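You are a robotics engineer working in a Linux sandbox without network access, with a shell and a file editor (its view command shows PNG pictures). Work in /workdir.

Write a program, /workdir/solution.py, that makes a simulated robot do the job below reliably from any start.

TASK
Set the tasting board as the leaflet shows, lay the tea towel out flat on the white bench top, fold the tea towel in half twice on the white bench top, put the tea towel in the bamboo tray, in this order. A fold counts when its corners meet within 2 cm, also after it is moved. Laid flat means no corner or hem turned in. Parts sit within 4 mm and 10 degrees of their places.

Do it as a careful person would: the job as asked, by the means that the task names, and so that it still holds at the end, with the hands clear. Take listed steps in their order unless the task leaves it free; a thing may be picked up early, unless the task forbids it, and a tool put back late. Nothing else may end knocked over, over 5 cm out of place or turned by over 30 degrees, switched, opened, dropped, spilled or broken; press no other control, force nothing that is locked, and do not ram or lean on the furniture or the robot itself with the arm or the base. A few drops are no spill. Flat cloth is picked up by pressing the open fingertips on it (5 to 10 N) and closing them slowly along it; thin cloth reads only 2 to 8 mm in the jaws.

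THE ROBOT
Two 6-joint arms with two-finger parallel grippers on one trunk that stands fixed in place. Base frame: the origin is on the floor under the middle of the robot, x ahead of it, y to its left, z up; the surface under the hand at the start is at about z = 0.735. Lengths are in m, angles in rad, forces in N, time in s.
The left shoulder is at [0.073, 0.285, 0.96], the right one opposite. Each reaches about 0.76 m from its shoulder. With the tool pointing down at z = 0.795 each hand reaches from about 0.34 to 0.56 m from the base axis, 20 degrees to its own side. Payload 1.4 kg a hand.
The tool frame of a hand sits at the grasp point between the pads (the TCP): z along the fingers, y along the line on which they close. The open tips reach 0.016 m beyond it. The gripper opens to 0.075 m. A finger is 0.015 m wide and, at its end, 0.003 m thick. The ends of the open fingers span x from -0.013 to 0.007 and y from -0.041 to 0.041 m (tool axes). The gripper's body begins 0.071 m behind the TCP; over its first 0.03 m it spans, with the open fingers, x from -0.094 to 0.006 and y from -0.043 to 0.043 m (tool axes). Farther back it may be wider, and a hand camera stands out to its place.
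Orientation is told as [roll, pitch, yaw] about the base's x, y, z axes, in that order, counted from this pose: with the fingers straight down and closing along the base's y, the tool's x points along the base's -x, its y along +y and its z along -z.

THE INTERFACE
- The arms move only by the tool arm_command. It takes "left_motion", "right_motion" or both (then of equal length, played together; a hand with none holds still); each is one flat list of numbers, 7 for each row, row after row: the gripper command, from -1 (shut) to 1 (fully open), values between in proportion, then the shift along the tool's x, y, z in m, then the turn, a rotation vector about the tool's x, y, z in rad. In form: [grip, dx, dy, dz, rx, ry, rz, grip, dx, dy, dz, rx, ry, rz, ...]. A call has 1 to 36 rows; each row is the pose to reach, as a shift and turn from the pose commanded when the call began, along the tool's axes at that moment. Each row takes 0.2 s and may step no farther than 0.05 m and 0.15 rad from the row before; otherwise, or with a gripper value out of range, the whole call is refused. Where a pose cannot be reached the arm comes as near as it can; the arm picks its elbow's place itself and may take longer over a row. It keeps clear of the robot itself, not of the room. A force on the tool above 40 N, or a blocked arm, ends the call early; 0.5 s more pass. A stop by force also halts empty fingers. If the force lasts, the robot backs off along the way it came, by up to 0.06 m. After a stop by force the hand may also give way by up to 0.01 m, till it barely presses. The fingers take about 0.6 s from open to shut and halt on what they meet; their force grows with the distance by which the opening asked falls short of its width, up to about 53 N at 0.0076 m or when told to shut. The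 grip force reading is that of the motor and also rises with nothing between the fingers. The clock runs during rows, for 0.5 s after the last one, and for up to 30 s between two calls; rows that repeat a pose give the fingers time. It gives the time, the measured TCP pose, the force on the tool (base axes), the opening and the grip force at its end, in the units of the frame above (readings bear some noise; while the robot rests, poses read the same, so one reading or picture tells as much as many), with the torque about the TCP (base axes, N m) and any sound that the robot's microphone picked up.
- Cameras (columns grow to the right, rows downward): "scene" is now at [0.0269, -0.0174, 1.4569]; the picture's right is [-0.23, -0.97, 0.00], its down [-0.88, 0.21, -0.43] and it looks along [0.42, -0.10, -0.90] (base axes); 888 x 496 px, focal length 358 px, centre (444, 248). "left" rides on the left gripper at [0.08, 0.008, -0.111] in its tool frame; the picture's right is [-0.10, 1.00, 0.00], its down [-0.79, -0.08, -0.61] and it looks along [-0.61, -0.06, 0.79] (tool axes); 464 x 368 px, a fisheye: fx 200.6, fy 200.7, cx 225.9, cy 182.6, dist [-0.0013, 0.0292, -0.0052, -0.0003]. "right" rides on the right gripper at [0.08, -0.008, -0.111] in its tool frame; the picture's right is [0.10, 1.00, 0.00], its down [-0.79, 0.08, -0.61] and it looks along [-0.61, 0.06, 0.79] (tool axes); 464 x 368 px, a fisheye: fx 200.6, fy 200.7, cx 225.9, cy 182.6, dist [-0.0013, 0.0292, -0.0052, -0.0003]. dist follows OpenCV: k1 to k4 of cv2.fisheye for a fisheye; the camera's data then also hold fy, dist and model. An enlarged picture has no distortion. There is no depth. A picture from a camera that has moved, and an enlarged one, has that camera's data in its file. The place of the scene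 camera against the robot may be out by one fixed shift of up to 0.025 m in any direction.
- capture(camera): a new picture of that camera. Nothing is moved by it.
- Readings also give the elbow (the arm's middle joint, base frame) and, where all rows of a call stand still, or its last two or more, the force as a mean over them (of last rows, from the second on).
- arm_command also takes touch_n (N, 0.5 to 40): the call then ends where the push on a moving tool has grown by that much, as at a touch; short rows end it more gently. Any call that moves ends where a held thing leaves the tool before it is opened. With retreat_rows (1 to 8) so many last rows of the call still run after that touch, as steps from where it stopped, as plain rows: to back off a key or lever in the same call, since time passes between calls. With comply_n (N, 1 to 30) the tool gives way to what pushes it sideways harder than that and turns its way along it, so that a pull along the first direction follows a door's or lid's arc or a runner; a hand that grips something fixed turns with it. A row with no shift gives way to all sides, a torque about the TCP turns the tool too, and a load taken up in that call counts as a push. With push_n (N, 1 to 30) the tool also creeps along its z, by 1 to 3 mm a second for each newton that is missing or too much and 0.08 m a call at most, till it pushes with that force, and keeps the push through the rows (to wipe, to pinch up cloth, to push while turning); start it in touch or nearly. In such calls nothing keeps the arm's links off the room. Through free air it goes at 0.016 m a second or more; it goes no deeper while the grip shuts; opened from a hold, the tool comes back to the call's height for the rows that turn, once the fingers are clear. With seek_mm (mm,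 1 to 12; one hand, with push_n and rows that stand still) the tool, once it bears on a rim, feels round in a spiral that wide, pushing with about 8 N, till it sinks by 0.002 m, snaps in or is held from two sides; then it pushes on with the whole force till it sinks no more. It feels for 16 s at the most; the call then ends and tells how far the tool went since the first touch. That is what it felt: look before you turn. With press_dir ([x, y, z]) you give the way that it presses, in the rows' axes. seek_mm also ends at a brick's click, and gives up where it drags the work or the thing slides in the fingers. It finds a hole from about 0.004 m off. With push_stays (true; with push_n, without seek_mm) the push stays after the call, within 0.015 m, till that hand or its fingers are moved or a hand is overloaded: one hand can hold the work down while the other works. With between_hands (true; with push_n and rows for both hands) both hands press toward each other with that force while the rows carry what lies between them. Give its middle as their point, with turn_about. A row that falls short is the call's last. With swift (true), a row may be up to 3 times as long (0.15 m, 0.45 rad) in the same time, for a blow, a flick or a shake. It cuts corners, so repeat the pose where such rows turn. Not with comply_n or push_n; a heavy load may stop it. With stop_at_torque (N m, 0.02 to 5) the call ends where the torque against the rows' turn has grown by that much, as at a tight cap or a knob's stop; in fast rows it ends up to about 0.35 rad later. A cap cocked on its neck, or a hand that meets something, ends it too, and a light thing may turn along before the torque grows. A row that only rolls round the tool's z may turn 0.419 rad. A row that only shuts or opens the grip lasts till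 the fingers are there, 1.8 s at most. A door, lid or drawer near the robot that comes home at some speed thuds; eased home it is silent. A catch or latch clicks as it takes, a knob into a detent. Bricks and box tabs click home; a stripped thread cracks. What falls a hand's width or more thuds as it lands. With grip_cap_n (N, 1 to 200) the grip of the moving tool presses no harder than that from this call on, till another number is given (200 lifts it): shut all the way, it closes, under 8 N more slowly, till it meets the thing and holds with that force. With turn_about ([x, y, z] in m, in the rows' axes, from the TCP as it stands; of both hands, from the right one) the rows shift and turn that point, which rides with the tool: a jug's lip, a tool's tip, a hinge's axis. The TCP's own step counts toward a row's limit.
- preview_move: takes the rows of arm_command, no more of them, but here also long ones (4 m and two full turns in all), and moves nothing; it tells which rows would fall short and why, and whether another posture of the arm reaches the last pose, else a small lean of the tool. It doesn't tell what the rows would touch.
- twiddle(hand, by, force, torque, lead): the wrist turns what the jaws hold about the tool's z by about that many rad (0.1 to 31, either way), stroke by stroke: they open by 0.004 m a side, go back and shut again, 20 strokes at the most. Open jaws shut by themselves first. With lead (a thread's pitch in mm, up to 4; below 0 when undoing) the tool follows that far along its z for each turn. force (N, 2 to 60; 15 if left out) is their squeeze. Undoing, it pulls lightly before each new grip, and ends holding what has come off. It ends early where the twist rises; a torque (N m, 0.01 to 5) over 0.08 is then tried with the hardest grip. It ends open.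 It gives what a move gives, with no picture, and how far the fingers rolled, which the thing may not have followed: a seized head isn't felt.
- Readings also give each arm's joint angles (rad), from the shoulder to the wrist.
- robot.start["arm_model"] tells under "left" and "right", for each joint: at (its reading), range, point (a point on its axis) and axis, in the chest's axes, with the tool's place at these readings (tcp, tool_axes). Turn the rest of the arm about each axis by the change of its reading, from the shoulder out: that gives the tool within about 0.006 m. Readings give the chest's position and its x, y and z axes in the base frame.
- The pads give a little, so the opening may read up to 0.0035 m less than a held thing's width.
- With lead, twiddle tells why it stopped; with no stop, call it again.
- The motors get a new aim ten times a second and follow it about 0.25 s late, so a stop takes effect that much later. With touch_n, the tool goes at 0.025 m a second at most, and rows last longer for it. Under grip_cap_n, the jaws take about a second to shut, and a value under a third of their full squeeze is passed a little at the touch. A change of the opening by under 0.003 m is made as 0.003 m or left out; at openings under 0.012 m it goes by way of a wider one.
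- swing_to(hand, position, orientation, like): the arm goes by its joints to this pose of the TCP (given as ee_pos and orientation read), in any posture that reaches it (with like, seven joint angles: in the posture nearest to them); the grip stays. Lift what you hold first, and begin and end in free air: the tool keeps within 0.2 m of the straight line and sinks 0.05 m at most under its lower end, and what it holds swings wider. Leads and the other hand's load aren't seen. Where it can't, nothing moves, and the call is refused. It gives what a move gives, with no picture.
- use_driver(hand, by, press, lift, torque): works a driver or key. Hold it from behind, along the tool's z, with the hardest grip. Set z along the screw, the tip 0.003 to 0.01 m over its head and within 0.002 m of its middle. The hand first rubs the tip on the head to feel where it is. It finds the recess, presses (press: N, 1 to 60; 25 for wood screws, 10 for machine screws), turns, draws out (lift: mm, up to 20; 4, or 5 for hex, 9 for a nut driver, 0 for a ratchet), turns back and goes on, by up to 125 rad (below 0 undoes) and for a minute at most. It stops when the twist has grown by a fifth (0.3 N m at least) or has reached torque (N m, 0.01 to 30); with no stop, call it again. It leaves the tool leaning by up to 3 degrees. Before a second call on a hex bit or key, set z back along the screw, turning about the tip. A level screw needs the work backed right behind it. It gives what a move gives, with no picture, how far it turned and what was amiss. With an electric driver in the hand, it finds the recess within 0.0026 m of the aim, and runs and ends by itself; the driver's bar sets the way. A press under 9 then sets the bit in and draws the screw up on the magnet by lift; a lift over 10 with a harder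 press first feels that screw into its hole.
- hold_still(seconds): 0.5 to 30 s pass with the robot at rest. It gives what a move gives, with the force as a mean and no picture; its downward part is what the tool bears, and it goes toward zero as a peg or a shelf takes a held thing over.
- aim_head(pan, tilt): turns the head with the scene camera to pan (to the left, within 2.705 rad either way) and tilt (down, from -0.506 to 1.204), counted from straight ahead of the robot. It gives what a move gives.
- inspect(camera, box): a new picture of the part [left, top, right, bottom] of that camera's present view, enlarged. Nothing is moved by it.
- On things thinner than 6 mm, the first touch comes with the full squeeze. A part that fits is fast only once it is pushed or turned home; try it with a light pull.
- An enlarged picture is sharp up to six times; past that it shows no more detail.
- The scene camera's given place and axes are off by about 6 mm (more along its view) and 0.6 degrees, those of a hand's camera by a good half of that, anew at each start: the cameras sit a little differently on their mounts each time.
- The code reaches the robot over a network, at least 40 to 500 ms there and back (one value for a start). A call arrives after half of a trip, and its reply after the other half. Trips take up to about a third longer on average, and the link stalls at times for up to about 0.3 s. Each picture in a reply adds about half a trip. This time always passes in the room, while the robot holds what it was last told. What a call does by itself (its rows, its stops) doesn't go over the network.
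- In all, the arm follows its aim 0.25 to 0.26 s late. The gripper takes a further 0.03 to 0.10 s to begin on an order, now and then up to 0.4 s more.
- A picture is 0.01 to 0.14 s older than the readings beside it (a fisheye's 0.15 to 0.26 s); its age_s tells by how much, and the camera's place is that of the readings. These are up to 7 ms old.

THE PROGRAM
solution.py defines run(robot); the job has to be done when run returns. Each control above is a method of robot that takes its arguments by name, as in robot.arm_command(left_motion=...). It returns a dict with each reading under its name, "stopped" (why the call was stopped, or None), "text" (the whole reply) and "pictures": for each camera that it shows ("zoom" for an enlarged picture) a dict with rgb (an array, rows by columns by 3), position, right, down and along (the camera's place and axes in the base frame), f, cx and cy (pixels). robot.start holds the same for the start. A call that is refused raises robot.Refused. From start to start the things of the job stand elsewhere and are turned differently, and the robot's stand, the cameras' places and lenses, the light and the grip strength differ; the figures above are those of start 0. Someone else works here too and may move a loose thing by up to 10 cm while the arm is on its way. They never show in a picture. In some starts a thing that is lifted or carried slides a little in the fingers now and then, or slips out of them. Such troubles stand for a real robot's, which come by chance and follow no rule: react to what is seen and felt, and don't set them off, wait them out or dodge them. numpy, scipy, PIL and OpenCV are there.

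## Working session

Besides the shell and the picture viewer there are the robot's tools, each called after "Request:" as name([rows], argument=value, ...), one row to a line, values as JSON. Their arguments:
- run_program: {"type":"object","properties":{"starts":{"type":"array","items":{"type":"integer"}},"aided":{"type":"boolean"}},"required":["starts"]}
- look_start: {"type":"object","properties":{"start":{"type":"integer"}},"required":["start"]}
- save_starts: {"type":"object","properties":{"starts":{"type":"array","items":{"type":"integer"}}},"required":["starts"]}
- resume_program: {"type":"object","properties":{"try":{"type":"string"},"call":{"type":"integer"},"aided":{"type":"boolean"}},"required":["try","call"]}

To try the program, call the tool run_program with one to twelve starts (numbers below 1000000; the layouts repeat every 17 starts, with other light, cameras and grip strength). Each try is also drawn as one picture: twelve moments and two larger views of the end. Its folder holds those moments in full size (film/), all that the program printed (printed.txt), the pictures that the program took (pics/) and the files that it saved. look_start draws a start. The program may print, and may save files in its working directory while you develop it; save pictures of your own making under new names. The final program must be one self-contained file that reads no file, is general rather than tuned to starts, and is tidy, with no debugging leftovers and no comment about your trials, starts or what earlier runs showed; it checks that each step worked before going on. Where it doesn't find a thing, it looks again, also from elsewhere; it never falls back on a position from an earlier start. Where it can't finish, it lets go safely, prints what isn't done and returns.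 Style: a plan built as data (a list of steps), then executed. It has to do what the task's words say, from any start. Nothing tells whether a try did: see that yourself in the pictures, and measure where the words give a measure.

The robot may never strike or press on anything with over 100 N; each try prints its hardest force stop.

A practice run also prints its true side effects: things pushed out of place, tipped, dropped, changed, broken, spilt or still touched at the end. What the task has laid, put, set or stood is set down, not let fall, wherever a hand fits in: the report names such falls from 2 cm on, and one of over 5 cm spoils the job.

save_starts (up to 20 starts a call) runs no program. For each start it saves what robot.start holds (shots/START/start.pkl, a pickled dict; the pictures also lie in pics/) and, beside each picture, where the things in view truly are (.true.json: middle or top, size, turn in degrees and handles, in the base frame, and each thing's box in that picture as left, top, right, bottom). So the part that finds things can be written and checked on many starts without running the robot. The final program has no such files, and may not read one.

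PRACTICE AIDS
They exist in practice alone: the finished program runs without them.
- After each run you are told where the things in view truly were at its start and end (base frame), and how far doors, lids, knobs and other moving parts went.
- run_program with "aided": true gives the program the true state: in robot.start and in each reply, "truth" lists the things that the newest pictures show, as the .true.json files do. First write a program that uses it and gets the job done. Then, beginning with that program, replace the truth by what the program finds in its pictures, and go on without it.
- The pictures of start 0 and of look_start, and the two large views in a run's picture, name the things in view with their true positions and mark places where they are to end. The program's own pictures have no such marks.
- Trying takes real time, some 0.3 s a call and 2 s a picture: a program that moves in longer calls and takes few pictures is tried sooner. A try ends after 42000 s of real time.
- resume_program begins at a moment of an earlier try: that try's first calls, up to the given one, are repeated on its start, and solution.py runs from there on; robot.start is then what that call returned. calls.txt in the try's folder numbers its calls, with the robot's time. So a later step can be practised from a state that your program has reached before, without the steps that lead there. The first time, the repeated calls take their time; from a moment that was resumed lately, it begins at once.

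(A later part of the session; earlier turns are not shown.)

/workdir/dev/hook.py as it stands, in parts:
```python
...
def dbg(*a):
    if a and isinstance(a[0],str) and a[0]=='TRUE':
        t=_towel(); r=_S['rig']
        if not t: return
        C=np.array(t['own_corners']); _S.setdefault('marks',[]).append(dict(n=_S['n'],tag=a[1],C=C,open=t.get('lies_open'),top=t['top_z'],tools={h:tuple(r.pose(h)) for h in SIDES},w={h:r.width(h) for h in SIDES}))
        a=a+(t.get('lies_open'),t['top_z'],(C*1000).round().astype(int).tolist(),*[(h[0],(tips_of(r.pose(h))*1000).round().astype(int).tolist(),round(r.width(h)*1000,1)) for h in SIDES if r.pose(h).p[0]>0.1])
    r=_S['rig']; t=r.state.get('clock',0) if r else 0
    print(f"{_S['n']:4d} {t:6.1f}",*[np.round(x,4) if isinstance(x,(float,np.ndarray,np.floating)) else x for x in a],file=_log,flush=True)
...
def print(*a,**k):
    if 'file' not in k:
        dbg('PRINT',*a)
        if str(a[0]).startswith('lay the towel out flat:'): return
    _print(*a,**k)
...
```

```bash
cd /workdir; cat src/b_arm.py
```

```text
# ---------------------------------------------------------------- the arms

SIDES = {"left": 1.0, "right": -1.0}
OTHER = {"left": "right", "right": "left"}
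JOINT_LOW = np.array([-2.583, -1.536, 0.035, -1.536, 0.035, -2.059])
JOINT_HIGH = np.array([3.019, 2.059, 3.054, 1.536, 3.107, 2.059])
JOINT_STIFFNESS = np.array([80.0, 80.0, 80.0, 10.0, 10.0, 10.0])
JOINT_DRAG = np.array([0.004, 0.013, 0.011, 0.007, 0.006, 0.006])  # how far friction holds a joint back
UPPER_ARM, FOREARM, FOREARM_BEND = 0.264, math.hypot(0.06, 0.245), math.atan2(0.06, 0.245)
FULL_OPENING, TIP = 0.075, 0.016
FALLS_SHORT = re.compile(r"(left|right) hand out of reach.*?row (\d+).*?short by ([\d.]+) m(?: and ([\d.]+) rad)?")
# Balls (x, y, z, radius) in the tool's axes that the robot keeps off its own body.
HULL = np.array([[0.083, 0, -0.135, 0.019], [-0.011, 0.039, -0.045, 0.03], [-0.011, -0.039, -0.045, 0.03],
                 [-0.07, 0.017, -0.079, 0.05], [-0.07, -0.017, -0.079, 0.05], [-0.044, 0, -0.168, 0.059]])


def shoulder(hand):
    return np.array([0.06, 0.3 * SIDES[hand], 0.96])


def joints_for(hand, pose):
    """The elbow-up joint angles for a pose of the tool; out of reach, those of the stretched arm."""
    side, x, z = SIDES[hand], pose.R[:, 0], pose.R[:, 2]
    wrist = pose.p - 0.1664 * z - 0.044 * x - shoulder(hand)
    swing = bearing(wrist)
    c, s = math.cos(swing), math.sin(swing)
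    pitch = math.atan2(z[0] * c + z[1] * s, z[2]) % (2 * math.pi)
    out = wrist[0] * c + wrist[1] * s - 0.074 * math.sin(pitch) - 0.02
    up = wrist[2] - 0.074 * math.cos(pitch)
    cosine = (out * out + up * up - UPPER_ARM ** 2 - FOREARM ** 2) / (2 * UPPER_ARM * FOREARM)
    bend = math.acos(min(max(cosine, -1), 1))
    lift = math.atan2(out, up) - math.atan2(FOREARM * math.sin(bend), UPPER_ARM + FOREARM * math.cos(bend))
    elbow = bend + FOREARM_BEND
    axis = np.array([c * math.cos(pitch), s * math.cos(pitch), -math.sin(pitch)])
    return np.array([-side * swing, lift, elbow, wrap(pitch - lift - elbow),
                     math.acos(min(max(side * (z[0] * s - z[1] * c), -1), 1)),
                     side * math.atan2(axis @ pose.R[:, 1], axis @ x)])


def slack(hand, pose):
    """How easily an arm takes a pose: 0 at the end of its reach or of a joint's range, 1 and more with ease."""
    q = joints_for(hand, pose)
    spare = (UPPER_ARM + FOREARM) * (1 - math.cos((q[2] - FOREARM_BEND) / 2))
    return min((q - JOINT_LOW).min() / 0.2, (JOINT_HIGH - q).min() / 0.2, (spare - 0.004) / 0.03)


def body_gap(hand, pose):
    """How far a hand is from where the robot would stop it short of its base or the arm's mount."""
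    points = pose(HULL[:, :3])
    outside = np.abs(points - [0, 0, 0.5]) - [0.16, 0.43, 0.372]
    base = norm(np.maximum(outside, 0)) + np.minimum(outside.max(-1), 0)
    mount = np.hypot(norm((points - shoulder(hand))[:, :2]), np.maximum(points[:, 2] - 1.0, 0)) - 0.059
    return (np.minimum(base, mount) - HULL[:, 3]).min()


def arm_at(hand, q):
    """The tool's pose, the joints' places and the joints' axes at these angles."""
    s = SIDES[hand]
    points = np.array([[0.06, 0.3 * s, 0.92], [0.08, 0.3 * s, 0.96], [0.08, 0.3 * s, 1.224], [0.02, 0.3 * s, 1.469],
                       [0.02, 0.3 * s, 1.543], [0.02, 0.3 * s, 1.543], [0.064, 0.1336 * s, 1.543]])
    axes = np.array([[0, 0, -s], [0, 1, 0], [0, 1, 0], [0, 1, 0], [-s, 0, 0], [0, 1, 0]])
    R = np.array([[1, 0, 0], [0, 0, -s], [0, s, 0]])
    for j in range(6):
        turn = rot(axes[j] * q[j])
        points[j + 1:] = (points[j + 1:] - points[j]) @ turn.T + points[j]
        axes[j + 1:] = axes[j + 1:] @ turn.T
        R = turn @ R
    return Pose(points[6], R), points[:6], axes


def wrist_axes(hand, pose):
    """The directions about which the wrist's three joints turn the tool."""
    z = pose.R[:, 2]
    pitch = at(across(heading(bearing(pose([-0.044, 0, -0.1664]) - shoulder(hand)))), 0)
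    return np.array([pitch, unit(np.cross(pitch, z)), z])


def wind_up(hand, q, force):
    """The joints' extra lead that makes the tool press with this force."""
    tool, points, axes = arm_at(hand, q)
    return np.cross(axes, tool.p - points) @ force / JOINT_STIFFNESS


def rows_between(a, b, pace, turn):
    return max(1, math.ceil(norm(b.p - a.p) / pace), math.ceil(norm(rotvec(a.R.T @ b.R)) / turn))


class Stopped(Trouble):
    """The robot ended a move early."""


class Rig:
    """The robot, with moves that make up for the friction in its soft joints and for its readings' errors.

    Poses are as the scene camera has the room; readings and aims are as the robot has them."""

    def __init__(self, robot):
        self.robot = robot
        self.state = dict(robot.start)
        self.aim = {hand: self.reading(hand) for hand in SIDES}
        self.opening = {hand: self.width(hand) for hand in SIDES}
        self.drag = {hand: np.zeros(6) for hand in SIDES}
        self.offset = {hand: np.zeros(3) for hand in SIDES}
        self.twist = {hand: np.zeros(3) for hand in SIDES}
        self.friction = {hand: JOINT_DRAG for hand in SIDES}
        self.unsure = set()  # the hands whose aims the robot may have changed
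        self.camera_shift = {camera: np.zeros(3) for camera in ("scene", *SIDES)}

    def call(self, tool, **arguments):
        try:
            reply = getattr(self.robot, tool)(**arguments)
        except self.robot.Refused as refusal:
            raise Trouble(f"{tool} was refused: {refusal}") from None
        self.state.update(reply)
        return reply

    def reading(self, hand):
        turn = Rotation.from_euler("xyz", self.state[hand + "_orientation"]).as_matrix()
        return Pose(np.array(self.state[hand + "_ee_pos"], float), turn @ TOOL_DOWN)

    def wrist_error(self, hand, reading):
        return rot(self.twist[hand] @ wrist_axes(hand, reading))

    def pose(self, hand):
        reading = self.reading(hand)
        return Pose(reading.p + self.offset[hand], self.wrist_error(hand, reading) @ reading.R)

    def as_read(self, hand, pose):
        reading = pose
        for _ in range(2):
            reading = Pose(pose.p - self.offset[hand], self.wrist_error(hand, reading).T @ pose.R)
        return reading

    def slack(self, hand, pose):
        pose = self.as_read(hand, pose)
        return min(slack(hand, pose), (body_gap(hand, pose) - 0.012) / 0.015)

    def gap(self, poses, balls):
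        """The room that the arms leave each other in these poses, truly and as the robot has them."""
        return min(arms_gap(poses, balls), arms_gap({hand: self.as_read(hand, poses[hand]) for hand in SIDES}, balls))

    def can_go(self, routes):
        """Whether the robot would take the hands through these poses together."""
        legs, motions = max(map(len, routes.values())), {}
        for hand, way in routes.items():
            poses = [way[min(leg, len(way) - 1)] for leg in np.unique(np.linspace(0, legs - 1, 36).round().astype(int))]
            turn, rows = np.zeros(3), []
            for step in (self.aim[hand].inverse() @ self.as_read(hand, pose) for pose in poses):
                short = rotvec(step.R)
                turn = min(short, short - 2 * np.pi * unit(short), key=lambda each: norm(each - turn))
                rows += [0.0, *step.p, *turn]
            motions[hand + "_motion"] = floats(rows)
        try:
            text = self.robot.preview_move(**motions)["text"]
            dbg("PREVIEW", text[:300] if "fall short" in text else "ok")
            return "fall short" not in text
        except self.robot.Refused:
            return True

    def width(self, hand):
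        return self.state[hand + "_gripper_width"]

    def elbow_up(self, hand):
        """Whether the arm stands in the posture that the moves here reckon with."""
        angles = np.delete(self.state[hand + "_joint angles"], 2)
        return np.abs(angles - joints_for(hand, self.reading(hand))).max() < 0.15

    def lead(self, hand):
        return joints_for(hand, self.aim[hand]) - joints_for(hand, self.reading(hand))

    def view(self, camera, picture, white=None):
        view = View(picture, white, self.camera_shift[camera])
        if camera in SIDES:
            view.pose = self.pose(camera) @ self.reading(camera).inverse() @ view.pose
        return view

    def look(self, camera):
        if camera in SIDES:
            self.call("hold_still", seconds=0.5)
        return self.view(camera, self.call("capture", camera=camera)["pictures"][camera])

    def zoom(self, camera, view, points):
        reply = self.call("inspect", camera=camera, box=view.box_round(points))
        return self.view(camera, reply["pictures"]["zoom"], view.white)

    def shift_camera(self, camera, views, by):
        """Corrects a camera's given place, for these views and from now on."""
        self.camera_shift[camera] = self.camera_shift[camera] + views[0].pose.R.T @ by
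        for view in views:
            view.pose = view.pose.shifted(by)

    def register(self, hand, views, seen, known):
        """Corrects a hand's pose and its camera's views so that a thing seen by it is where it is known to be."""
        change = known @ seen.inverse()
        tool, reading = change @ self.pose(hand), self.reading(hand)
        self.offset[hand] = tool.p - reading.p
        self.twist[hand] = np.linalg.solve(wrist_axes(hand, reading).T, rotvec(tool.R @ reading.R.T))
        for view in views:
            view.pose = change @ view.pose

    def swing(self, hand, pose):
        pose = self.as_read(hand, pose)
        angles = Rotation.from_matrix(pose.R @ TOOL_DOWN).as_euler("xyz")
        like = np.insert(joints_for(hand, pose), 2, 0.0)
        reply = self.call("swing_to", hand=hand, position=floats(pose.p), orientation=floats(angles), like=floats(like))
        self.aim[hand] = self.reading(hand) if reply["stopped"] else pose
        self.drag[hand] = np.clip(self.lead(hand), -JOINT_DRAG, JOINT_DRAG)
        if reply["stopped"]:
            raise Stopped(reply["stopped"])
        self.unsure.discard(hand)

    def play(self, rows, **options):
        """Sends rows of (aim, opening) to one hand or both; goes on past a row that the robot misses by a little."""
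        shortfalls = 0
        while any(rows.values()):
            motions = {}
            for hand in rows:
                steps = [(self.aim[hand].inverse() @ aim, opening) for aim, opening in rows[hand][:36]]
                motions[hand + "_motion"] = floats(
                    v for step, opening in steps
                    for v in (np.clip(2 * opening / FULL_OPENING - 1, -1, 1), *step.p, *rotvec(step.R)))
            reply = self.call("arm_command", **motions, **options)
            short = {hand: (int(row), float(by), float(angle or 0)) for hand, row, by, angle in FALLS_SHORT.findall(reply["text"])}
            count, shortfalls = min([len(steps)] + [row for row, _, _ in short.values()]), shortfalls + bool(short)
            failure = reply["stopped"] or next((f"the {hand} hand's way is out of reach" for hand, (_, by, angle) in short.items()
                                                if by > 0.012 or angle > 0.12 or shortfalls > 8), None)
            for hand in rows:
                before = rows[hand][count - 2][0] if count > 1 else self.aim[hand]
                aim, self.opening[hand] = rows[hand][count - 1]
                if hand in short:
                    aim = aim.toward(before, min(short[hand][1] / max(norm(aim.p - before.p), 1e-4), 1.0))
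                self.aim[hand] = self.reading(hand) if failure else aim
            if failure or short:
                self.unsure.update(rows)
            if failure:
                raise Stopped(failure)
            rows = self.spaced({hand: each[count:] for hand, each in rows.items()}, options.get("swift", False))

    def move(self, routes, opening=None, pace=0.03, turn=0.11, press=0.0, then_press=0.0):
        """Takes hands from where they are through poses; they may press down all the way, or at its end.

        The pace, in m a row, may be given for each leg."""
        legs = range(max(map(len, routes.values())))
        paces = np.broadcast_to(pace, len(legs))
        routes = {hand: [self.reading(hand)] + [self.as_read(hand, way[min(leg, len(way) - 1)]) for leg in legs]
                  for hand, way in routes.items()}
        counts = [max(rows_between(*way[leg:leg + 2], paces[leg], turn) for way in routes.values()) for leg in legs]
        rows = {}
        for hand, way in routes.items():
            poses = [way[leg].toward(way[leg + 1], (k + 1) / counts[leg]) for leg in legs for k in range(counts[leg])]
            q, drag, aims = joints_for(hand, way[0]), self.drag[hand], []
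            for pose in poses:
                last, q = q, joints_for(hand, pose)
                drag = np.clip(drag + 8 * (q - last), -JOINT_DRAG, JOINT_DRAG)
                aims.append(self.ahead(hand, pose, drag + wind_up(hand, q, -press * UP) if press else drag))
            if then_press:
                aims.append(self.ahead(hand, poses[-1], drag + wind_up(hand, q, -then_press * UP)))
            self.drag[hand] = drag
            goal = self.opening[hand] if opening is None else opening
            rows[hand] = list(zip(aims, np.linspace(self.opening[hand], goal, len(aims) + 1)[1:]))
        swift = bool(paces.max() > 0.05)
        self.play(self.spaced(rows, swift), **({"swift": True} if swift else {}))

    @staticmethod
    def ahead(hand, pose, lead):
        """The aim that lies ahead of a pose by these joint angles."""
        q = joints_for(hand, pose)
        return arm_at(hand, q + lead)[0] @ (arm_at(hand, q)[0].inverse() @ pose)

    def spaced(self, rows, swift=False):
        """The rows, with more put in where a step would be too long."""
        result, last = {hand: [] for hand in rows}, {hand: self.aim[hand] for hand in rows}
        longest = np.array([0.049, 0.148]) * (3 if swift else 1)
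        for row in zip(*rows.values()):
            count = max(rows_between(last[hand], aim, *longest) for hand, (aim, _) in zip(rows, row))
            for hand, (aim, opening) in zip(rows, row):
                result[hand] += [(last[hand].toward(aim, (k + 1) / count), opening) for k in range(count)]
                last[hand] = aim
        return result

    def settle(self, hand, pose, sink=False, press=0.0):
        """Backs a hand off and brings it down onto a pose close by; with sink, it only goes on down, and may press.

        Each joint turns the same way every time, so that its friction and play repeat."""
        pose = self.as_read(hand, pose)
        rise = joints_for(hand, pose.shifted(0.007 * UP)) - joints_for(hand, pose)
        way = np.where(rise < -1e-5, -1.0, 1.0)
        lead, back = -way * self.friction[hand], rise + 0.006 * way
        if sink:
            aims = [self.ahead(hand, self.reading(hand).toward(pose, share), lead) for share in (0.25, 0.5, 0.75, 1)]
            if press:
                aims.append(self.ahead(hand, pose, lead + wind_up(hand, joints_for(hand, pose), -press * UP)))
        else:
            leads = [back + 1.5 * way * JOINT_DRAG] * 2 + [lead + share * back for share in (1, 0.6, 0.3, 0)]
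            aims = [self.ahead(hand, pose, each) for each in leads]
        self.play(self.spaced({hand: [(aim, self.opening[hand]) for aim in aims]}))
        self.drag[hand] = -way * JOINT_DRAG
        if not sink:
            felt = np.clip(-way * self.lead(hand), -0.03, 0.045)
            self.friction[hand] = 0.35 * self.friction[hand] + 0.65 * felt

    def grip(self, hands, opening, rows=1, **options):
        self.play({hand: [(self.aim[hand], w) for w in np.linspace(self.opening[hand], opening, rows + 1)[1:]]
                   for hand in hands}, **options)
```

```bash
cd /workdir/runs; for s in 072_start2*; do grep -B4 "PRINT lay.*out of reach" $s/dbg.txt | grep -v "^ *[0-9]* *[0-9.]* *$" | cut -c1-150 | awk -v s=${s: -3} '/^--/{next} /PRINT lay/{print s, prev2; print "   ", prev; next} {prev2=prev; prev=$0}' ; done | cut -c1-150 | head -90
```

```text
262 1576 2637.9 TRUE opened 0.5 0.786 [[521, -128, 736], [433, 44, 740], [316, 23, 739], [386, -142, 736]] ('l', [322, 5, 735], 47.9) ('r', [330, -135
    1577 2638.9 STOP  ('l', [0.323, 0.005, 0.753], [0.6, -0.6, -0.8]) ('r', [0.329, -0.135, 0.763], [-0.2, 0.4, -4.1]) gap -0.014
262 1583 2645.5 STOP  ('l', [0.322, 0.006, 0.753], [0.1, 1.1, -0.2]) ('r', [0.329, -0.134, 0.763], [0.7, 0.2, -1.1]) gap -0.014
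    1584 2646.6 STOP  ('l', [0.319, 0.008, 0.755], [1.3, -0.3, -2.3]) ('r', [0.334, -0.131, 0.804], [0.1, -1.9, -2.2]) gap -0.004
262 1591 2653.5 STOP  ('l', [0.323, 0.007, 0.78], [0.7, 0.5, -1.5]) ('r', [0.334, -0.132, 0.804], [-0.4, -0.7, -0.1]) gap -0.011
    1592 2654.6 STOP  ('l', [0.324, 0.005, 0.792], [0.1, -1.0, -1.0]) ('r', [0.338, -0.132, 0.822], [-1.8, -0.7, -2.5]) gap -0.010
262 2410 4024.6 TRUE ready [[0.15, -0.13, -0.98], [0.18, 0.13, -0.98]] 0.15 1.038 [[183, -130, 986], [155, -89, 770], [166, 39, 803], [171, 65, 1005]]
    2411 4025.8 STOP  ('l', [0.281, 0.023, 0.973], [-3.6, 3.9, -3.4]) ('r', [0.296, -0.126, 0.958], [-2.7, -1.5, -2.1]) gap -0.007
263  602  952.7 hover right [ 2.147 -1.208  7.201]
     603  954.6 STOP  ('l', [0.441, 0.276, 0.77], [-2.1, 1.0, 0.4]) ('r', [0.241, 0.228, 0.757], [-0.3, 0.1, 4.3]) gap 0.062
263 2020 3592.6 TRUE ready [[0.79, -0.04, -0.61], [0.45, 0.46, -0.77]] 0.27 1.097 [[658, 130, 946], [541, 50, 1046], [614, 198, 876], [677, 332, 1055]
    2021 3596.4 STOP  ('l', [0.365, 0.466, 0.78], [3.1, -0.3, -0.7]) ('r', [0.253, 0.17, 0.787], [0.1, 0.1, 0.9]) gap 0.087
263 2064 3682.9 TRUE ready [[0.8, 0.02, -0.6], [0.72, 0.49, -0.5]] 0.23 1.09 [[558, 66, 1044], [567, 129, 948], [665, 285, 898], [683, 285, 1032]] ('l
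    2065 3686.2 STOP  ('l', [0.348, 0.427, 0.776], [3.1, -0.2, -1.5]) ('r', [0.271, 0.21, 0.787], [-1.3, -2.8, 1.2]) gap 0.076
263 2145 3844.6 TRUE ready [[0.78, -0.07, -0.62], [0.56, 0.54, -0.63]] 0.22 1.056 [[566, 149, 864], [534, 102, 1019], [653, 316, 1041], [630, 303, 105
    2146 3847.9 STOP  ('l', [0.36, 0.437, 0.774], [4.4, 0.3, -1.2]) ('r', [0.271, 0.198, 0.784], [0.2, -2.3, 0.9]) gap 0.052
266  455  513.9 TRUE ready [[0.13, -0.31, -0.94], [0.23, 0.22, -0.95]] 0.15 1.055 [[202, -69, 1003], [218, 109, 1024], [206, 136, 806], [196, -122, 79
     456  516.1 STOP  ('l', [0.272, 0.103, 1.01], [-2.1, 1.3, -1.2]) ('r', [0.285, -0.051, 1.005], [-0.6, 1.4, -0.3]) gap -0.031
266  461  525.0 STOP  ('l', [0.392, 0.103, 0.793], [5.0, -3.8, -0.8]) ('r', [0.416, -0.051, 0.796], [5.5, 4.5, -0.1]) gap -0.038
     464  527.8 STOP  ('l', [0.387, 0.113, 0.794], [3.3, -2.7, 0.0]) ('r', [0.4, -0.069, 0.808], [5.0, 2.2, -1.4]) gap -0.023
266  477  538.8 STOP  ('l', [0.382, 0.117, 0.793], [-1.2, 0.4, -1.0]) ('r', [0.4, -0.069, 0.808], [0.9, -0.3, -0.1]) gap -0.021
     478  539.9 STOP  ('l', [0.382, 0.118, 0.814], [-2.5, 1.8, -0.2]) ('r', [0.402, -0.069, 0.832], [5.3, 4.0, -0.9]) gap -0.020
266 1882 2673.1 TRUE opened 0.34 0.764 [[403, 160, 753], [339, 13, 736], [333, 48, 745], [473, 122, 744]] ('l', [340, 68, 740], 41.4) ('r', [345, -47,
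    1883 2673.9 STOP  ('l', [0.341, 0.069, 0.756], [-1.4, 2.3, 9.6]) ('r', [0.342, -0.051, 0.766], [1.7, 0.8, -3.1]) gap -0.023
266 1889 2679.4 STOP  ('l', [0.34, 0.067, 0.758], [0.0, 0.9, 8.1]) ('r', [0.341, -0.052, 0.767], [-1.3, -0.1, -1.8]) gap -0.024
    1890 2680.2 STOP  ('l', [0.334, 0.068, 0.759], [0.8, 1.1, 2.7]) ('r', [0.35, -0.046, 0.814], [-0.5, 0.5, -1.5]) gap -0.008
266 1896 2685.8 STOP  ('l', [0.325, 0.076, 0.773], [0.4, -1.1, -1.0]) ('r', [0.35, -0.046, 0.814], [0.0, 0.0, -0.8]) gap -0.011
    1897 2686.6 STOP  ('l', [0.328, 0.073, 0.785], [0.5, -0.8, -1.7]) ('r', [0.353, -0.046, 0.824], [-0.6, -0.7, -3.0]) gap -0.013
268 1069 1445.2 cloth seen left [-5.101 -4.904  0.803] [-0.    -0.     0.372] 0.576
    1070 1446.5 STOP  ('l', [0.343, -0.029, 0.771], [-2.2, 3.5, -0.7]) ('r', [0.593, -0.053, 0.786], [-4.3, -2.8, 0.5]) gap 0.054
268 1076 1452.5 STOP  ('l', [0.373, -0.033, 0.834], [-0.2, 0.4, -2.0]) ('r', [0.593, -0.053, 0.786], [-5.1, -2.2, 0.5]) gap 0.004
    1077 1453.7 STOP  ('l', [0.373, -0.033, 0.838], [-0.3, 0.1, -1.9]) ('r', [0.592, -0.054, 0.802], [-4.4, -3.0, -1.4]) gap 0.004
268 1083 1459.0 STOP  ('l', [0.375, -0.035, 0.85], [-0.1, 0.2, -1.7]) ('r', [0.592, -0.053, 0.803], [1.3, 0.4, -2.2]) gap -0.002
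    1084 1460.0 STOP  ('l', [0.375, -0.034, 0.853], [1.2, -1.4, -1.5]) ('r', [0.596, -0.052, 0.827], [-3.0, -1.6, -2.0]) gap 0.002
268 1090 1465.3 STOP  ('l', [0.375, -0.034, 0.859], [-0.5, -0.7, -1.9]) ('r', [0.597, -0.052, 0.828], [0.9, 0.3, -1.8]) gap -0.001
    1091 1466.6 STOP  ('l', [0.375, -0.034, 0.864], [-0.4, -0.3, -1.6]) ('r', [0.6, -0.054, 0.88], [10.2, 4.1, 1.2]) gap 0.004
268 1097 1471.9 STOP  ('l', [0.376, -0.035, 0.875], [-0.6, -1.0, -2.3]) ('r', [0.6, -0.053, 0.88], [4.8, 1.8, -0.7]) gap -0.001
    1098 1472.9 STOP  ('l', [0.376, -0.035, 0.875], [-0.1, 0.0, -2.2]) ('r', [0.601, -0.052, 0.897], [-2.7, -0.7, -1.9]) gap 0.000
268 1104 1478.3 STOP  ('l', [0.376, -0.036, 0.876], [0.0, -0.6, -1.6]) ('r', [0.601, -0.053, 0.897], [0.8, 0.6, -1.0]) gap 0.001
    1105 1479.2 STOP  ('l', [0.376, -0.035, 0.876], [0.1, -0.4, -0.7]) ('r', [0.599, -0.057, 0.892], [10.1, 4.3, 1.0]) gap 0.001
268 1111 1484.6 STOP  ('l', [0.376, -0.035, 0.882], [1.2, -1.5, -1.3]) ('r', [0.599, -0.057, 0.892], [5.2, 3.3, 1.1]) gap -0.000
    1112 1485.5 STOP  ('l', [0.376, -0.035, 0.882], [0.0, -2.0, -0.6]) ('r', [0.598, -0.059, 0.895], [10.4, 5.0, -0.1]) gap 0.001
268 1118 1490.9 STOP  ('l', [0.376, -0.035, 0.885], [0.1, -0.4, -1.3]) ('r', [0.598, -0.06, 0.895], [5.7, 2.2, 0.2]) gap 0.001
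    1119 1491.8 STOP  ('l', [0.376, -0.035, 0.885], [0.0, 0.0, -1.2]) ('r', [0.595, -0.064, 0.898], [4.5, 2.8, 0.2]) gap 0.003
271  355  430.5 TRUE opened 0.52 0.765 [[429, 144, 736], [350, 35, 738], [359, -107, 736], [518, -119, 736]] ('l', [335, 52, 741], 39.8) ('r', [331, -
     356  431.5 STOP  ('l', [0.337, 0.053, 0.758], [-0.3, 2.1, 7.0]) ('r', [0.33, -0.102, 0.755], [1.6, 1.6, -1.7]) gap -0.003
271  363  438.7 STOP  ('l', [0.325, 0.061, 0.767], [0.0, -0.3, -1.5]) ('r', [0.329, -0.104, 0.798], [2.5, 3.7, -2.3]) gap 0.008
     364  439.6 STOP  ('l', [0.329, 0.058, 0.779], [-0.8, 1.7, -0.8]) ('r', [0.328, -0.104, 0.835], [0.1, -0.8, -1.2]) gap 0.011
271  438  572.8 TRUE opened 0.51 0.779 [[386, 166, 736], [259, 62, 736], [344, -117, 737], [535, -24, 737]] ('l', [338, 51, 740], 40.6) ('r', [344, -8
     439  573.8 STOP  ('l', [0.339, 0.051, 0.756], [0.1, 2.1, 8.5]) ('r', [0.343, -0.088, 0.766], [1.9, 1.2, -2.3]) gap -0.008
271  445  579.8 STOP  ('l', [0.338, 0.046, 0.757], [0.9, -0.1, 7.3]) ('r', [0.344, -0.087, 0.767], [-0.3, 0.4, -1.7]) gap -0.013
     446  580.8 STOP  ('l', [0.335, 0.049, 0.758], [0.6, 0.8, 1.2]) ('r', [0.352, -0.081, 0.808], [1.9, 2.2, -2.0]) gap -0.002
271  453  587.8 STOP  ('l', [0.328, 0.056, 0.773], [0.4, -0.5, -1.7]) ('r', [0.352, -0.081, 0.808], [0.4, 0.3, -1.1]) gap -0.002
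     454  588.7 STOP  ('l', [0.329, 0.055, 0.782], [-0.9, -0.3, -2.0]) ('r', [0.355, -0.081, 0.824], [-0.5, 0.2, -2.3]) gap -0.002
271  493  650.9 STOP  ('l', [0.453, 0.061, 1.038], [1.0, -0.9, 0.5]) ('r', [0.375, -0.085, 1.037], [1.8, 0.4, 0.1]) gap 0.028
     494  651.9 STOP  ('l', [0.453, 0.061, 1.038], [1.5, -1.0, 0.3]) ('r', [0.374, -0.085, 1.038], [2.0, 1.0, 1.7]) gap 0.028
271  894 1350.0 STOP  ('l', [0.361, 0.069, 0.78], [3.2, -2.7, 0.6]) ('r', [0.354, -0.078, 0.777], [3.4, 3.4, -0.9]) gap -0.004
     895 1351.0 STOP  ('l', [0.354, 0.069, 0.778], [2.2, -2.3, -1.3]) ('r', [0.341, -0.078, 0.773], [4.3, 2.5, -2.0]) gap -0.003
271  938 1424.7 TRUE opened 0.22 0.77 [[344, 187, 750], [334, 24, 740], [306, -65, 736], [353, 107, 761]] ('l', [335, 39, 748], 48.2) ('r', [327, -69,
     939 1425.7 STOP  ('l', [0.336, 0.041, 0.764], [-0.2, 3.4, 14.0]) ('r', [0.319, -0.082, 0.758], [0.3, 1.7, -2.1]) gap -0.016
271  945 1431.6 STOP  ('l', [0.336, 0.035, 0.765], [0.0, 0.9, 15.8]) ('r', [0.32, -0.085, 0.758], [0.8, 1.3, -1.4]) gap -0.019
     946 1432.6 STOP  ('l', [0.335, 0.035, 0.766], [0.9, 2.0, 8.8]) ('r', [0.321, -0.088, 0.799], [-1.4, 0.8, -2.2]) gap -0.004
271  952 1438.4 STOP  ('l', [0.318, 0.05, 0.768], [0.1, 1.0, -1.5]) ('r', [0.321, -0.088, 0.8], [-0.4, 0.2, -1.0]) gap 0.004
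     953 1439.4 STOP  ('l', [0.318, 0.05, 0.768], [-0.1, 0.6, -0.3]) ('r', [0.326, -0.087, 0.821], [1.9, 2.5, -2.4]) gap 0.009
271 1068 1634.8 STOP  ('l', [0.342, 0.063, 0.758], [-1.5, 0.9, 1.0]) ('r', [0.336, -0.085, 0.761], [-2.5, -0.8, 9.8]) gap -0.002
    1069 1635.7 STOP  ('l', [0.342, 0.063, 0.758], [-1.2, 0.4, 2.0]) ('r', [0.336, -0.086, 0.76], [-0.5, 1.6, 12.5]) gap -0.002
271 1637 2608.5 TRUE ready [[0.21, -0.3, -0.93], [0.23, 0.21, -0.95]] 0.23 1.067 [[206, -82, 1044], [187, -77, 1038], [159, 56, 903], [204, 80, 889]] 
    1638 2609.7 STOP  ('l', [0.252, 0.063, 1.032], [-2.5, 0.1, -1.7]) ('r', [0.276, -0.075, 1.014], [-4.4, -1.4, -3.6]) gap -0.005
271 1676 2682.5 STOP  ('l', [0.318, 0.06, 0.766], [-0.1, -1.8, 4.3]) ('r', [0.317, -0.071, 0.772], [-0.1, 1.2, 1.4]) gap -0.008
    1677 2683.4 STOP  ('l', [0.318, 0.06, 0.766], [-2.6, -0.2, 7.1]) ('r', [0.318, -0.07, 0.772], [0.4, -0.4, 2.5]) gap -0.009
271 1685 2694.2 STOP  ('l', [0.319, 0.056, 0.899], [0.8, 1.3, -1.9]) ('r', [0.32, -0.063, 0.872], [0.7, 0.5, -1.3]) gap -0.012
    1686 2695.2 STOP  ('l', [0.319, 0.057, 0.899], [-0.7, 1.4, -1.2]) ('r', [0.32, -0.063, 0.872], [1.2, 0.2, -0.4]) gap -0.012
271 1692 2701.2 STOP  ('l', [0.319, 0.057, 0.899], [-0.6, 0.0, -0.8]) ('r', [0.32, -0.063, 0.876], [0.0, 0.6, -1.1]) gap -0.014
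    1693 2702.2 STOP  ('l', [0.319, 0.058, 0.901], [-1.4, 1.3, -2.3]) ('r', [0.32, -0.063, 0.876], [0.2, -0.5, -0.8]) gap -0.012
271 1755 2823.4 TRUE ready [[0.23, -0.2, -0.95], [0.15, 0.15, -0.98]] 0.14 1.057 [[190, -84, 1009], [167, -100, 810], [222, 118, 854], [179, 62, 1042]
    1756 2824.3 STOP  ('l', [0.222, 0.076, 1.041], [-1.0, -0.5, 0.2]) ('r', [0.241, -0.08, 1.024], [-2.8, -2.0, -1.1]) gap 0.009
271 1804 2905.6 TRUE opened 0.32 0.778 [[267, -50, 736], [427, -140, 736], [373, 115, 747], [347, 22, 748]] ('l', [329, 42, 743], 40.6) ('r', [341, -8
    1805 2906.6 STOP  ('l', [0.33, 0.044, 0.769], [1.1, -0.7, -3.2]) ('r', [0.338, -0.085, 0.756], [-0.4, -0.4, -1.4]) gap -0.012
272  832  978.1 tip seen right [10.5  9.5  0. ] 0.9324 [7.187 9.142 4.214]
     833  979.0 STOP  ('l', [0.551, -0.156, 0.771], [0.4, -1.7, 0.2]) ('r', [0.321, -0.176, 0.776], [1.3, 0.9, -1.1]) gap 0.049
273  526  747.3 TRUE ready [[-0.0, -0.23, -0.97], [0.17, 0.16, -0.97]] 0.18 1.046 [[225, -163, 1021], [203, 4, 1010], [181, 9, 793], [212, -250, 808]]
     527  748.9 STOP  ('l', [0.304, 0.008, 0.97], [-1.9, 2.8, -1.2]) ('r', [0.333, -0.161, 0.956], [-1.9, -0.3, -0.7]) gap -0.011
```

```bash
cd /workdir/runs; for s in 072_start2*; do grep -B2 "STOP stopped in row.*\(force on\|blocked\)" $s/dbg.txt | cut -c1-250 | sed -E "s/\[\[[-0-9., ]*\], \[[-0-9., ]*\], \[[-0-9., ]*\], \[[-0-9., ]*\]\]//; s/the force on the tool passed its limit//; s/^/${s: -3} /" ; done; ls 072_start271; sed -n 1,106p ../src/d_space.py
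```

```text
262  323  378.4 TRUE laid 0.34 0.781  ('l', [304, 67, 757], 4.6) ('r', [301, -171, 755], 3.2)
262  324  380.2 TRUE down 0.34 0.771  ('l', [309, 60, 739], 4.6) ('r', [299, -169, 744], 3.2)
262  325  381.4 STOP stopped in row 2 (right hand):  at 50 N (t ('l', [0.31, 0.061, 0.755], [-0.4, 0.3, 0.7]) ('r', [0.299, -0.17, 0.756], [-1.1, -0.4, 1.7]) gap 0.057
262 --
262  396  518.0 TRUE laid 0.84 0.785  ('l', [506, 46, 758], 2.4) ('r', [505, -147, 758], 2.4)
262  397  519.8 TRUE down 0.85 0.771  ('l', [502, 42, 736], 2.4) ('r', [503, -143, 741], 2.4)
262  398  521.0 STOP stopped in row 2 (right hand):  at 51 N (t ('l', [0.505, 0.044, 0.754], [-1.3, 1.0, 0.4]) ('r', [0.505, -0.144, 0.753], [0.4, 0.4, 0.5]) gap 0.012
262 --
262 1457 2418.7 cloth seen left [1.119 2.231 2.573] [-0.     0.     0.326] 0.6061
262 1457 2418.7 hover left [-0.454 -2.257  6.077]
262 1458 2421.1 STOP stopped in row 5 (left hand):  at 40 N (th ('l', [0.372, -0.048, 0.744], [0.3, -0.2, 0.3]) ('r', [0.524, -0.171, 0.769], [0.0, -0.1, 0.2]) gap 0.052
263  580  904.9 pressed left 4.1987 [-7.84  -0.457 -0.002] [1.3, -0.5, 6.3]
263  580  904.9 TRUE pressed 0.59 0.766  ('l', [444, 288, 736], 39.8) ('r', [247, 248, 736], 40.3)
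263  581  907.5 STOP stopped in row 6 (left hand): the arm was blocked (arm near the other arm); the  ('l', [0.44, 0.289, 0.753], [-1.0, -0.8, 0.5]) ('r', [0.25, 0.249, 0.757], [0.3, 2.0, 0.8]) gap 0.007
263 --
263  701 1159.2 cloth seen right [-2.233 -0.925  1.091] [ 0.    -0.    -1.387] 0.6038
263  701 1159.2 hover right [1.046 0.4   5.865]
263  702 1161.8 STOP stopped in row 5 (right hand):  at 41 N (t ('l', [0.324, 0.312, 0.768], [0.0, -0.4, -0.9]) ('r', [0.448, 0.119, 0.747], [1.6, 2.5, 1.4]) gap 0.084
264 2144 2647.0 TRUE laid 0.2 0.793  ('l', [312, 9, 759], 2.1) ('r', [326, -111, 761], 3.9)
264 2145 2648.6 TRUE down 0.2 0.784  ('l', [314, 4, 745], 2.1) ('r', [337, -104, 743], 3.6)
264 2146 2649.7 STOP stopped in row 3 (left hand): the arm was blocked (arm near the other arm); the  ('l', [0.314, 0.002, 0.759], [1.6, -1.0, 0.1]) ('r', [0.336, -0.104, 0.757], [-0.3, 0.7, 2.2]) gap -0.033
264 2146 2649.7  
264 2146 2649.7 PRINT lay the towel out flat: stopped in row 3 (left hand): the arm was blocked (arm near the other arm); the commanded pose is now the measured one
264 2148 2651.3 STOP stopped in row 1 (left hand): the arm was blocked (arm near the other arm); the  ('l', [0.314, -0.0, 0.761], [0.4, -0.7, 0.5]) ('r', [0.336, -0.104, 0.757], [-0.4, 0.1, 1.2]) gap -0.035
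264 2150 2652.9 STOP stopped in row 1 (right hand): the arm was blocked (arm near the other arm); the ('l', [0.314, -0.001, 0.762], [-1.1, -0.4, -0.2]) ('r', [0.336, -0.104, 0.757], [0.4, -0.2, 0.8]) gap -0.036
266  468  531.4 STOP  ('l', [0.384, 0.116, 0.792], [2.7, -1.8, -0.4]) ('r', [0.4, -0.069, 0.809], [1.8, 0.8, -1.8]) gap -0.022
266  470  533.1 STOP  ('l', [0.383, 0.116, 0.793], [0.3, -0.1, -0.7]) ('r', [0.4, -0.069, 0.809], [0.5, -0.1, -0.5]) gap -0.021
266  471  533.8 STOP stopped in row 1 (left hand): the arm was blocked (arm near the other arm); the  ('l', [0.383, 0.116, 0.793], [0.5, 0.3, 0.3]) ('r', [0.4, -0.069, 0.808], [0.2, 0.1, 0.6]) gap -0.021
266 --
266  517  597.7 TRUE laid 0.61 0.774  ('l', [323, 154, 757], 2.8) ('r', [321, -104, 758], 2.5)
266  518  599.3 TRUE down 0.61 0.759  ('l', [322, 150, 743], 2.8) ('r', [325, -98, 736], 2.5)
266  519  600.1 STOP stopped in row 2 (left hand):  at 51 N (th ('l', [0.323, 0.149, 0.758], [0.9, -0.9, 0.1]) ('r', [0.326, -0.098, 0.753], [0.6, 0.2, 1.1]) gap 0.068
270 1313 1898.8 TRUE laid 0.39 0.782  ('l', [520, 109, 757], 2.6) ('r', [524, -87, 757], 2.6)
270 1314 1900.4 TRUE down 0.37 0.775  ('l', [522, 103, 750], 2.6) ('r', [522, -82, 736], 2.6)
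270 1315 1901.4 STOP stopped in row 2 (left hand):  at 55 N (th ('l', [0.524, 0.105, 0.762], [3.4, -2.6, 0.2]) ('r', [0.526, -0.082, 0.754], [-0.4, -0.3, 1.7]) gap 0.016
271 1677 2683.4 PRINT lay the towel out flat: the right hand's way is out of reach
271 1678 2685.0 TRUE down 0.22 0.788  ('l', [317, 59, 746], 2.0) ('r', [317, -63, 746], 2.8)
271 1679 2686.0 STOP stopped in row 2 (left hand):  at 56 N (th ('l', [0.317, 0.058, 0.761], [-0.2, -0.1, 1.1]) ('r', [0.32, -0.062, 0.759], [0.5, -0.1, 1.9]) gap -0.016
272 1757 2332.7 TRUE laid 0.73 0.787  ('l', [302, -8, 756], 2.3) ('r', [321, -206, 756], 2.1)
272 1758 2334.3 TRUE down 0.73 0.769  ('l', [304, -15, 736], 2.3) ('r', [319, -204, 741], 2.1)
272 1759 2335.1 STOP stopped in row 2 (right hand):  at 51 N (t ('l', [0.303, -0.016, 0.752], [2.4, -1.9, -0.7]) ('r', [0.321, -0.204, 0.756], [1.2, -0.5, -0.1]) gap 0.028
calls.txt
dbg.txt
film
film.png
marks.pkl
pics
printed.txt
solution.py
# ---------------------------------------------------------------- room for the hands

# An upright block from the bench to its top, with its corners rounded by a radius that adds to its size.
Block = namedtuple("Block", "pose half radius top")
ROBOT_BLOCKS = [Block(upright([-0.04, 0, 0]), np.array([0.2, 0.425]), 0.0, 0.85),
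                *(Block(upright(shoulder(hand)), np.zeros(2), 0.08, 1.05) for hand in SIDES)]


def hand_balls(opening):
    """Balls (x, y, z, radius) in the tool's axes that stand for the fingers, the gripper and its camera."""
    balls = [(x, side * (opening / 2 + 0.002 + 0.06 * back), TIP - 0.003 - back, 0.003 + 0.06 * back)
             for side in (-1, 1) for back in (0.0, 0.01, 0.02, 0.032, 0.044, 0.056)
             for x in np.linspace(0.003, -0.005 - back, 2 + int(back / 0.012))]
    balls += [(x, side * (opening / 2 + 0.004), -0.047, 0.009) for side in (-1, 1) for x in (-0.072, -0.087)]
    balls += [(x, y, -0.085, 0.016) for x in (-0.08, -0.044, -0.008) for y in (-0.03, 0.0, 0.03)]
    balls += [(-0.044, 0, -0.125, 0.04), (-0.044, 0, -0.175, 0.05), (0.08, 0, -0.111, 0.018), (0.035, 0, -0.135, 0.012)]
    return np.array(balls)


def robot_mask(rig, view):
    """The part of a picture that the robot's base, arms and hands take up."""
    cube = np.array(list(itertools.product((-1, 1), repeat=3)))
    clouds = [cube * [0.165, 0.43, 0.05] + [0, 0, 0.8]]
    for hand in SIDES:
        tool, joints, _ = arm_at(hand, joints_for(hand, rig.reading(hand)))
        links = [*joints[1:5], tool([-0.044, 0, -0.09])]
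        clouds += [np.concatenate([a + 0.045 * cube, b + 0.045 * cube]) for a, b in zip(links, links[1:])]
        clouds += [tool(ball[:3] + ball[3] * cube) for ball in hand_balls(rig.width(hand))]
    return view.covered(clouds, 2)


class Room:
    """Blocks to keep clear of."""

    def __init__(self, blocks):
        self.blocks = list(blocks)
        self.middles = np.array([block.pose.p[:2] for block in self.blocks]).reshape(-1, 1, 2)
        self.axes = np.array([block.pose.R[:2, :2] for block in self.blocks]).reshape(-1, 2, 2)
        self.halves = np.array([block.half for block in self.blocks]).reshape(-1, 1, 2)
        self.radii, self.tops = np.array([block[2:] for block in self.blocks]).reshape(-1, 2).T[..., None]

    def distance(self, points):
        outside = np.abs((points[:, :2] - self.middles) @ self.axes) - self.halves
        beside = norm(np.maximum(outside, 0)) + np.minimum(outside.max(-1), 0) - self.radii
        return np.maximum(beside, points[:, 2] - self.tops).min(0, initial=1.0)

    def gap(self, tool, balls):
        """The least distance of balls that ride on the tool."""
        return (self.distance(tool(balls[:, :3])) - balls[:, 3]).min()


def arms_gap(poses, balls):
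    """How much room to spare the two hands, and the forearms behind them, leave each other in these poses."""
    gaps = []
    for cloud, margin in ((balls, 0.03), (HULL, 0.016)):
        left, right = (poses[hand](cloud[:, :3]) for hand in SIDES)
        gaps.append((norm(left[:, None] - right) - cloud[:, 3:] - cloud[:, 3]).min() - margin)
    left, right = (np.linspace(*arm_at(hand, joints_for(hand, poses[hand]))[1][[2, 4]], 7) for hand in SIDES)
    return min(*gaps, norm(left[:, None] - right).min() - 0.15)


def facing_out(hand, point):
    """The heading from a shoulder to a point."""
    return bearing(np.asarray(point)[:2] - shoulder(hand)[:2])


def tool_yaw(pose):
    return wrap(bearing(pose.R[:, 1]) - np.pi / 2)


def drawn_in(rig, hand, pose, least=0.2):
    """The pose, brought toward the shoulder, or else away from the robot, as far as it takes for the arm to reach it."""
    out = at(heading(facing_out(hand, pose.p)), 0)
    shifts = [*np.outer(np.arange(0, 0.2, 0.005), -out), *np.outer(np.arange(0.01, 0.1, 0.01), [1, 0, 0]),
              *np.outer(np.arange(0.02, 0.2, 0.02), out)]
    return next((pose.shifted(by) for by in shifts if rig.slack(hand, pose.shifted(by)) > least), pose)


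def way_round(rig, hand, a, b):
    """Poses from a to b round the shoulder, with the wrist turning the way that it can."""
    ends = []
    for pose in (a, b):
        out = facing_out(hand, pose.p)
        ends.append([out, norm((pose.p - shoulder(hand))[:2]), wrap(tool_yaw(pose) - out), pose.p[2]])
    ends = np.array(ends)
    tilts = [Pose(np.zeros(3), rot(-UP * tool_yaw(pose)) @ pose.R) for pose in (a, b)]
    count = max(2, math.ceil(norm(b.p - a.p) / 0.028), math.ceil(norm(rotvec(a.R.T @ b.R)) / 0.1),
                math.ceil(abs(ends[1, 2] - ends[0, 2]) / 0.2))
    way = []
    for share in np.arange(1, count) / count:
        out, radius, turn, z = ends[0] + share * (ends[1] - ends[0])
        place = at(shoulder(hand)[:2] + radius * heading(out), z)
        way.append(drawn_in(rig, hand, Pose(place, rot(UP * (out + turn)) @ tilts[0].toward(tilts[1], share).R), 0.05))
    return way + [b]


def way_over(rig, hand, b, balls, room, spare=0.014):
    """The lowest way that rises from where the hand is, keeps clear of the room and ends straight over b."""
    a = rig.pose(hand)
    for z in np.arange(max(a.p[2], b.p[2]), max(a.p[2], b.p[2]) + 0.2, 0.005):
        up, over = (drawn_in(rig, hand, pose.at_height(z), 0.02) for pose in (a, b))
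        way = way_round(rig, hand, up, over)
        ends = min(room.gap(up, balls), room.gap(over, balls), spare)
        if ends > 0.4 * spare and all(room.gap(pose, balls) >= ends - 0.001 for pose in way):
            break
    return [up, *way]
```

```bash
cd /workdir/dev; cat > m9.py <<'E'
import sys,re,glob,numpy as np
for d in sorted(sum((glob.glob('/workdir/runs/'+a+'*') for a in sys.argv[1:]),[])):
    seq=[]; 
    def flush(end):
        global seq
        if any(x[0]=='M' and x[1]>=4 for x in seq):
            out=''; G=None; pend=None
            for x in seq:
                if x[0]=='G':
                    if pend is not None:
                        out+='>%s '%(','.join(map(str,x[2][(pend-4)//3])) if pend>=4 else '%d/%d'%tuple(x[1][pend])); pend=None
                    G=x
                else:
                    pend=x[1]; out+=('RFLN'[(pend-4)//3]+str((pend-4)%3)+':'+','.join(map(str,G[2][(pend-4)//3]))) if pend>=4 else 'i%d:%d/%d'%(pend,*G[1][pend])
            print(d[-3:],'a%.2f'%seq[0][3],out,end)
        seq=[]
    for l in open(d+'/dbg.txt'):
        w=l.split()
        if len(w)<3 or not w[0].isdigit(): continue
        if w[2]=='GAPS': seq.append(('G',[list(map(int,x.split('/'))) for x in w[4:8]],[list(map(int,x[1:].split(','))) for x in w[8:12]],float(w[12])))
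        elif w[2]=='MEND': seq.append(('M',int(w[3])))
        elif w[2]=='LAY': flush('-> '+w[3])
        elif w[2]=='STEP': flush('=> OK')
E
python3 m9.py 072
```

```text
262 a0.93 R2:2,6,15>1,0,1 N0:11,7,6>11,7,6 i0:19/10>7/4  => OK
262 a0.93 N1:18,29,28>19,29,29 N2:19,29,29>18,29,29 N0:18,29,29>18,29,29 i3:11/10>13/11  -> turn_over
262 a0.93 N2:11,24,36>11,24,36 N1:11,24,36>11,24,36 i2:10/12>10/12  -> turn_over
263 a0.96 R0:15,1,0>8,0,0 i0:36/18>18/11 i0:18/11>7/4  => OK
263 a0.90 N1:32,37,28>31,37,28 N0:31,37,28>32,38,28 N2:32,38,28>31,37,28 i2:37/28>3/2 N2:33,36,21>33,36,21  -> turn_over
263 a0.93 N0:36,35,10>36,35,10 N1:36,35,10>36,35,10 i3:30/14>32/22 N0:29,35,11>29,35,11  -> turn_over
264 a0.87 F0:30,21,19>30,21,19 F1:30,21,19>30,21,19 F2:30,21,19>30,21,19 L0:11,4,1>5,1,1 i1:45/17>45/18 i3:23/15>18/15 F1:28,16,11>28,16,11 F2:28,16,11>23,7,1 F0:23,7,1>23,7,1 R2:5,12,12>5,12,12 R1:5,12,12>0,1,2  -> turn_over
264 a0.86 F2:19,17,23>19,17,23 L2:20,9,21>20,11,22 L0:20,11,22>7,0,23 F0:24,17,18>24,17,18 F2:24,17,18>24,17,18 F1:24,17,18>24,17,18 i2:34/15>15/11 F0:17,5,3>17,4,3 i1:36/9>36/10  -> turn_over
264 a0.98 N0:13,9,4>13,9,4 i1:10/12>6/10 i3:15/9>8/7  => OK
265 a1.01 N2:0,0,15>0,0,15  => OK
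266 a0.88 F0:37,19,12>37,19,12 F1:37,19,12>37,19,12 R2:1,4,12>1,0,6 L0:13,0,0>13,0,0 F2:42,24,12>42,24,12 i2:30/14>26/12  -> turn_over
266 a0.97 N2:16,16,16>12,11,11 N0:12,11,11>9,9,13 i2:8/9>7/8 N2:10,10,12>9,9,8  => OK
267 a0.96 F0:24,9,2>24,10,2 i0:16/17>6/7  -> turn_over
267 a0.98 N2:2,12,16>2,12,16  => OK
267 a0.98 i2:24/19>18/18 N0:14,0,0>7,0,0 i0:15/12>16/14  -> turn_over
267 a0.98 N2:12,12,13>3,1,0 F0:15,13,11>15,13,11 F1:15,13,11>15,13,11 i3:9/12>8/8 N1:12,13,16>10,10,16  => OK
268 a0.97 F0:14,2,0>9,2,0 i1:28/13>32/13  -> turn_over
268 a1.00 N0:16,2,0>16,2,0  -> turn_over
268 a0.97 N0:18,8,1>10,3,0 i3:36/21>25/16 i3:25/16>25/22  -> turn_over
268 a0.95 N0:20,19,15>20,17,8 N1:20,17,8>21,17,8 i2:4/10>5/8  -> turn_over
268 a0.97 N2:10,20,20>9,20,20 N1:9,20,20>9,20,20  -> turn_over
269 a0.92 N2:0,5,26>0,5,26 i1:46/27>49/31 N2:0,3,22>0,5,20 i0:38/11>31/8 N2:0,3,13>0,3,13  -> turn_over
270 a0.90 N2:27,27,28>27,27,28 N0:27,27,28>27,27,28 N1:27,27,28>27,27,28 i3:37/8>27/6 N2:17,18,22>17,18,22 N1:17,18,22>17,18,22 N0:17,18,22>17,18,22  -> turn_over
270 a0.96 N0:18,16,16>15,16,18 N2:15,16,18>15,16,18 N1:15,16,18>15,16,18 i0:22/11>18/10 i0:18/10>16/8  -> turn_over
271 a0.95 N1:20,22,21>20,22,21 N2:20,22,21>20,22,21 N0:20,22,21>20,22,21 i2:17/17>16/17  -> turn_over
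271 a0.94 N1:21,27,23>21,27,23 N2:21,27,23>21,28,23 N0:21,28,23>21,28,23 i2:9/10>9/10  -> turn_over
272 a0.96 N1:17,21,11>17,21,11 N0:17,21,11>14,16,4 N1:14,16,4>14,16,4  -> turn_over
272 a0.94 N0:34,29,4>34,29,4 N1:34,29,4>1,0,0 i3:31/26>23/24  -> turn_over
272 a0.95 N1:19,22,20>25,29,22 N0:25,29,22>25,29,22 N2:25,29,22>25,28,22 i2:19/21>0/4 N0:19,22,20>15,16,17 N2:15,16,17>16,14,13 N1:16,14,13>16,14,13 N2:16,14,13>18,17,9  -> turn_over
272 a0.97 N2:17,17,18>21,17,12 N0:21,17,12>19,17,13 N1:19,17,13>19,17,13 N2:19,17,13>23,18,12 i2:7/10>4/6  -> turn_over
272 a0.95 N0:27,23,4>27,23,4 N1:27,23,4>18,14,0 N0:18,14,0>14,12,0 N1:14,12,0>14,12,0  => OK
272 a0.94 F2:5,21,21>4,21,21 F1:4,21,21>5,21,21 i1:23/24>6/6 i3:20/15>7/7  -> turn_over
273 a0.96 N0:18,9,7>18,9,7 i3:32/10>24/6  -> turn_over
273 a0.98 N0:18,9,2>18,9,2 i3:35/15>22/3 i1:10/9>10/6  -> turn_over
273 a0.97 N2:5,12,20>5,12,20 N1:5,12,20>1,6,10  => OK
273 a0.91 F0:19,8,10>19,8,10 L0:14,9,2>2,0,0 i2:23/12>19/11 i1:37/26>5/6  => OK
```

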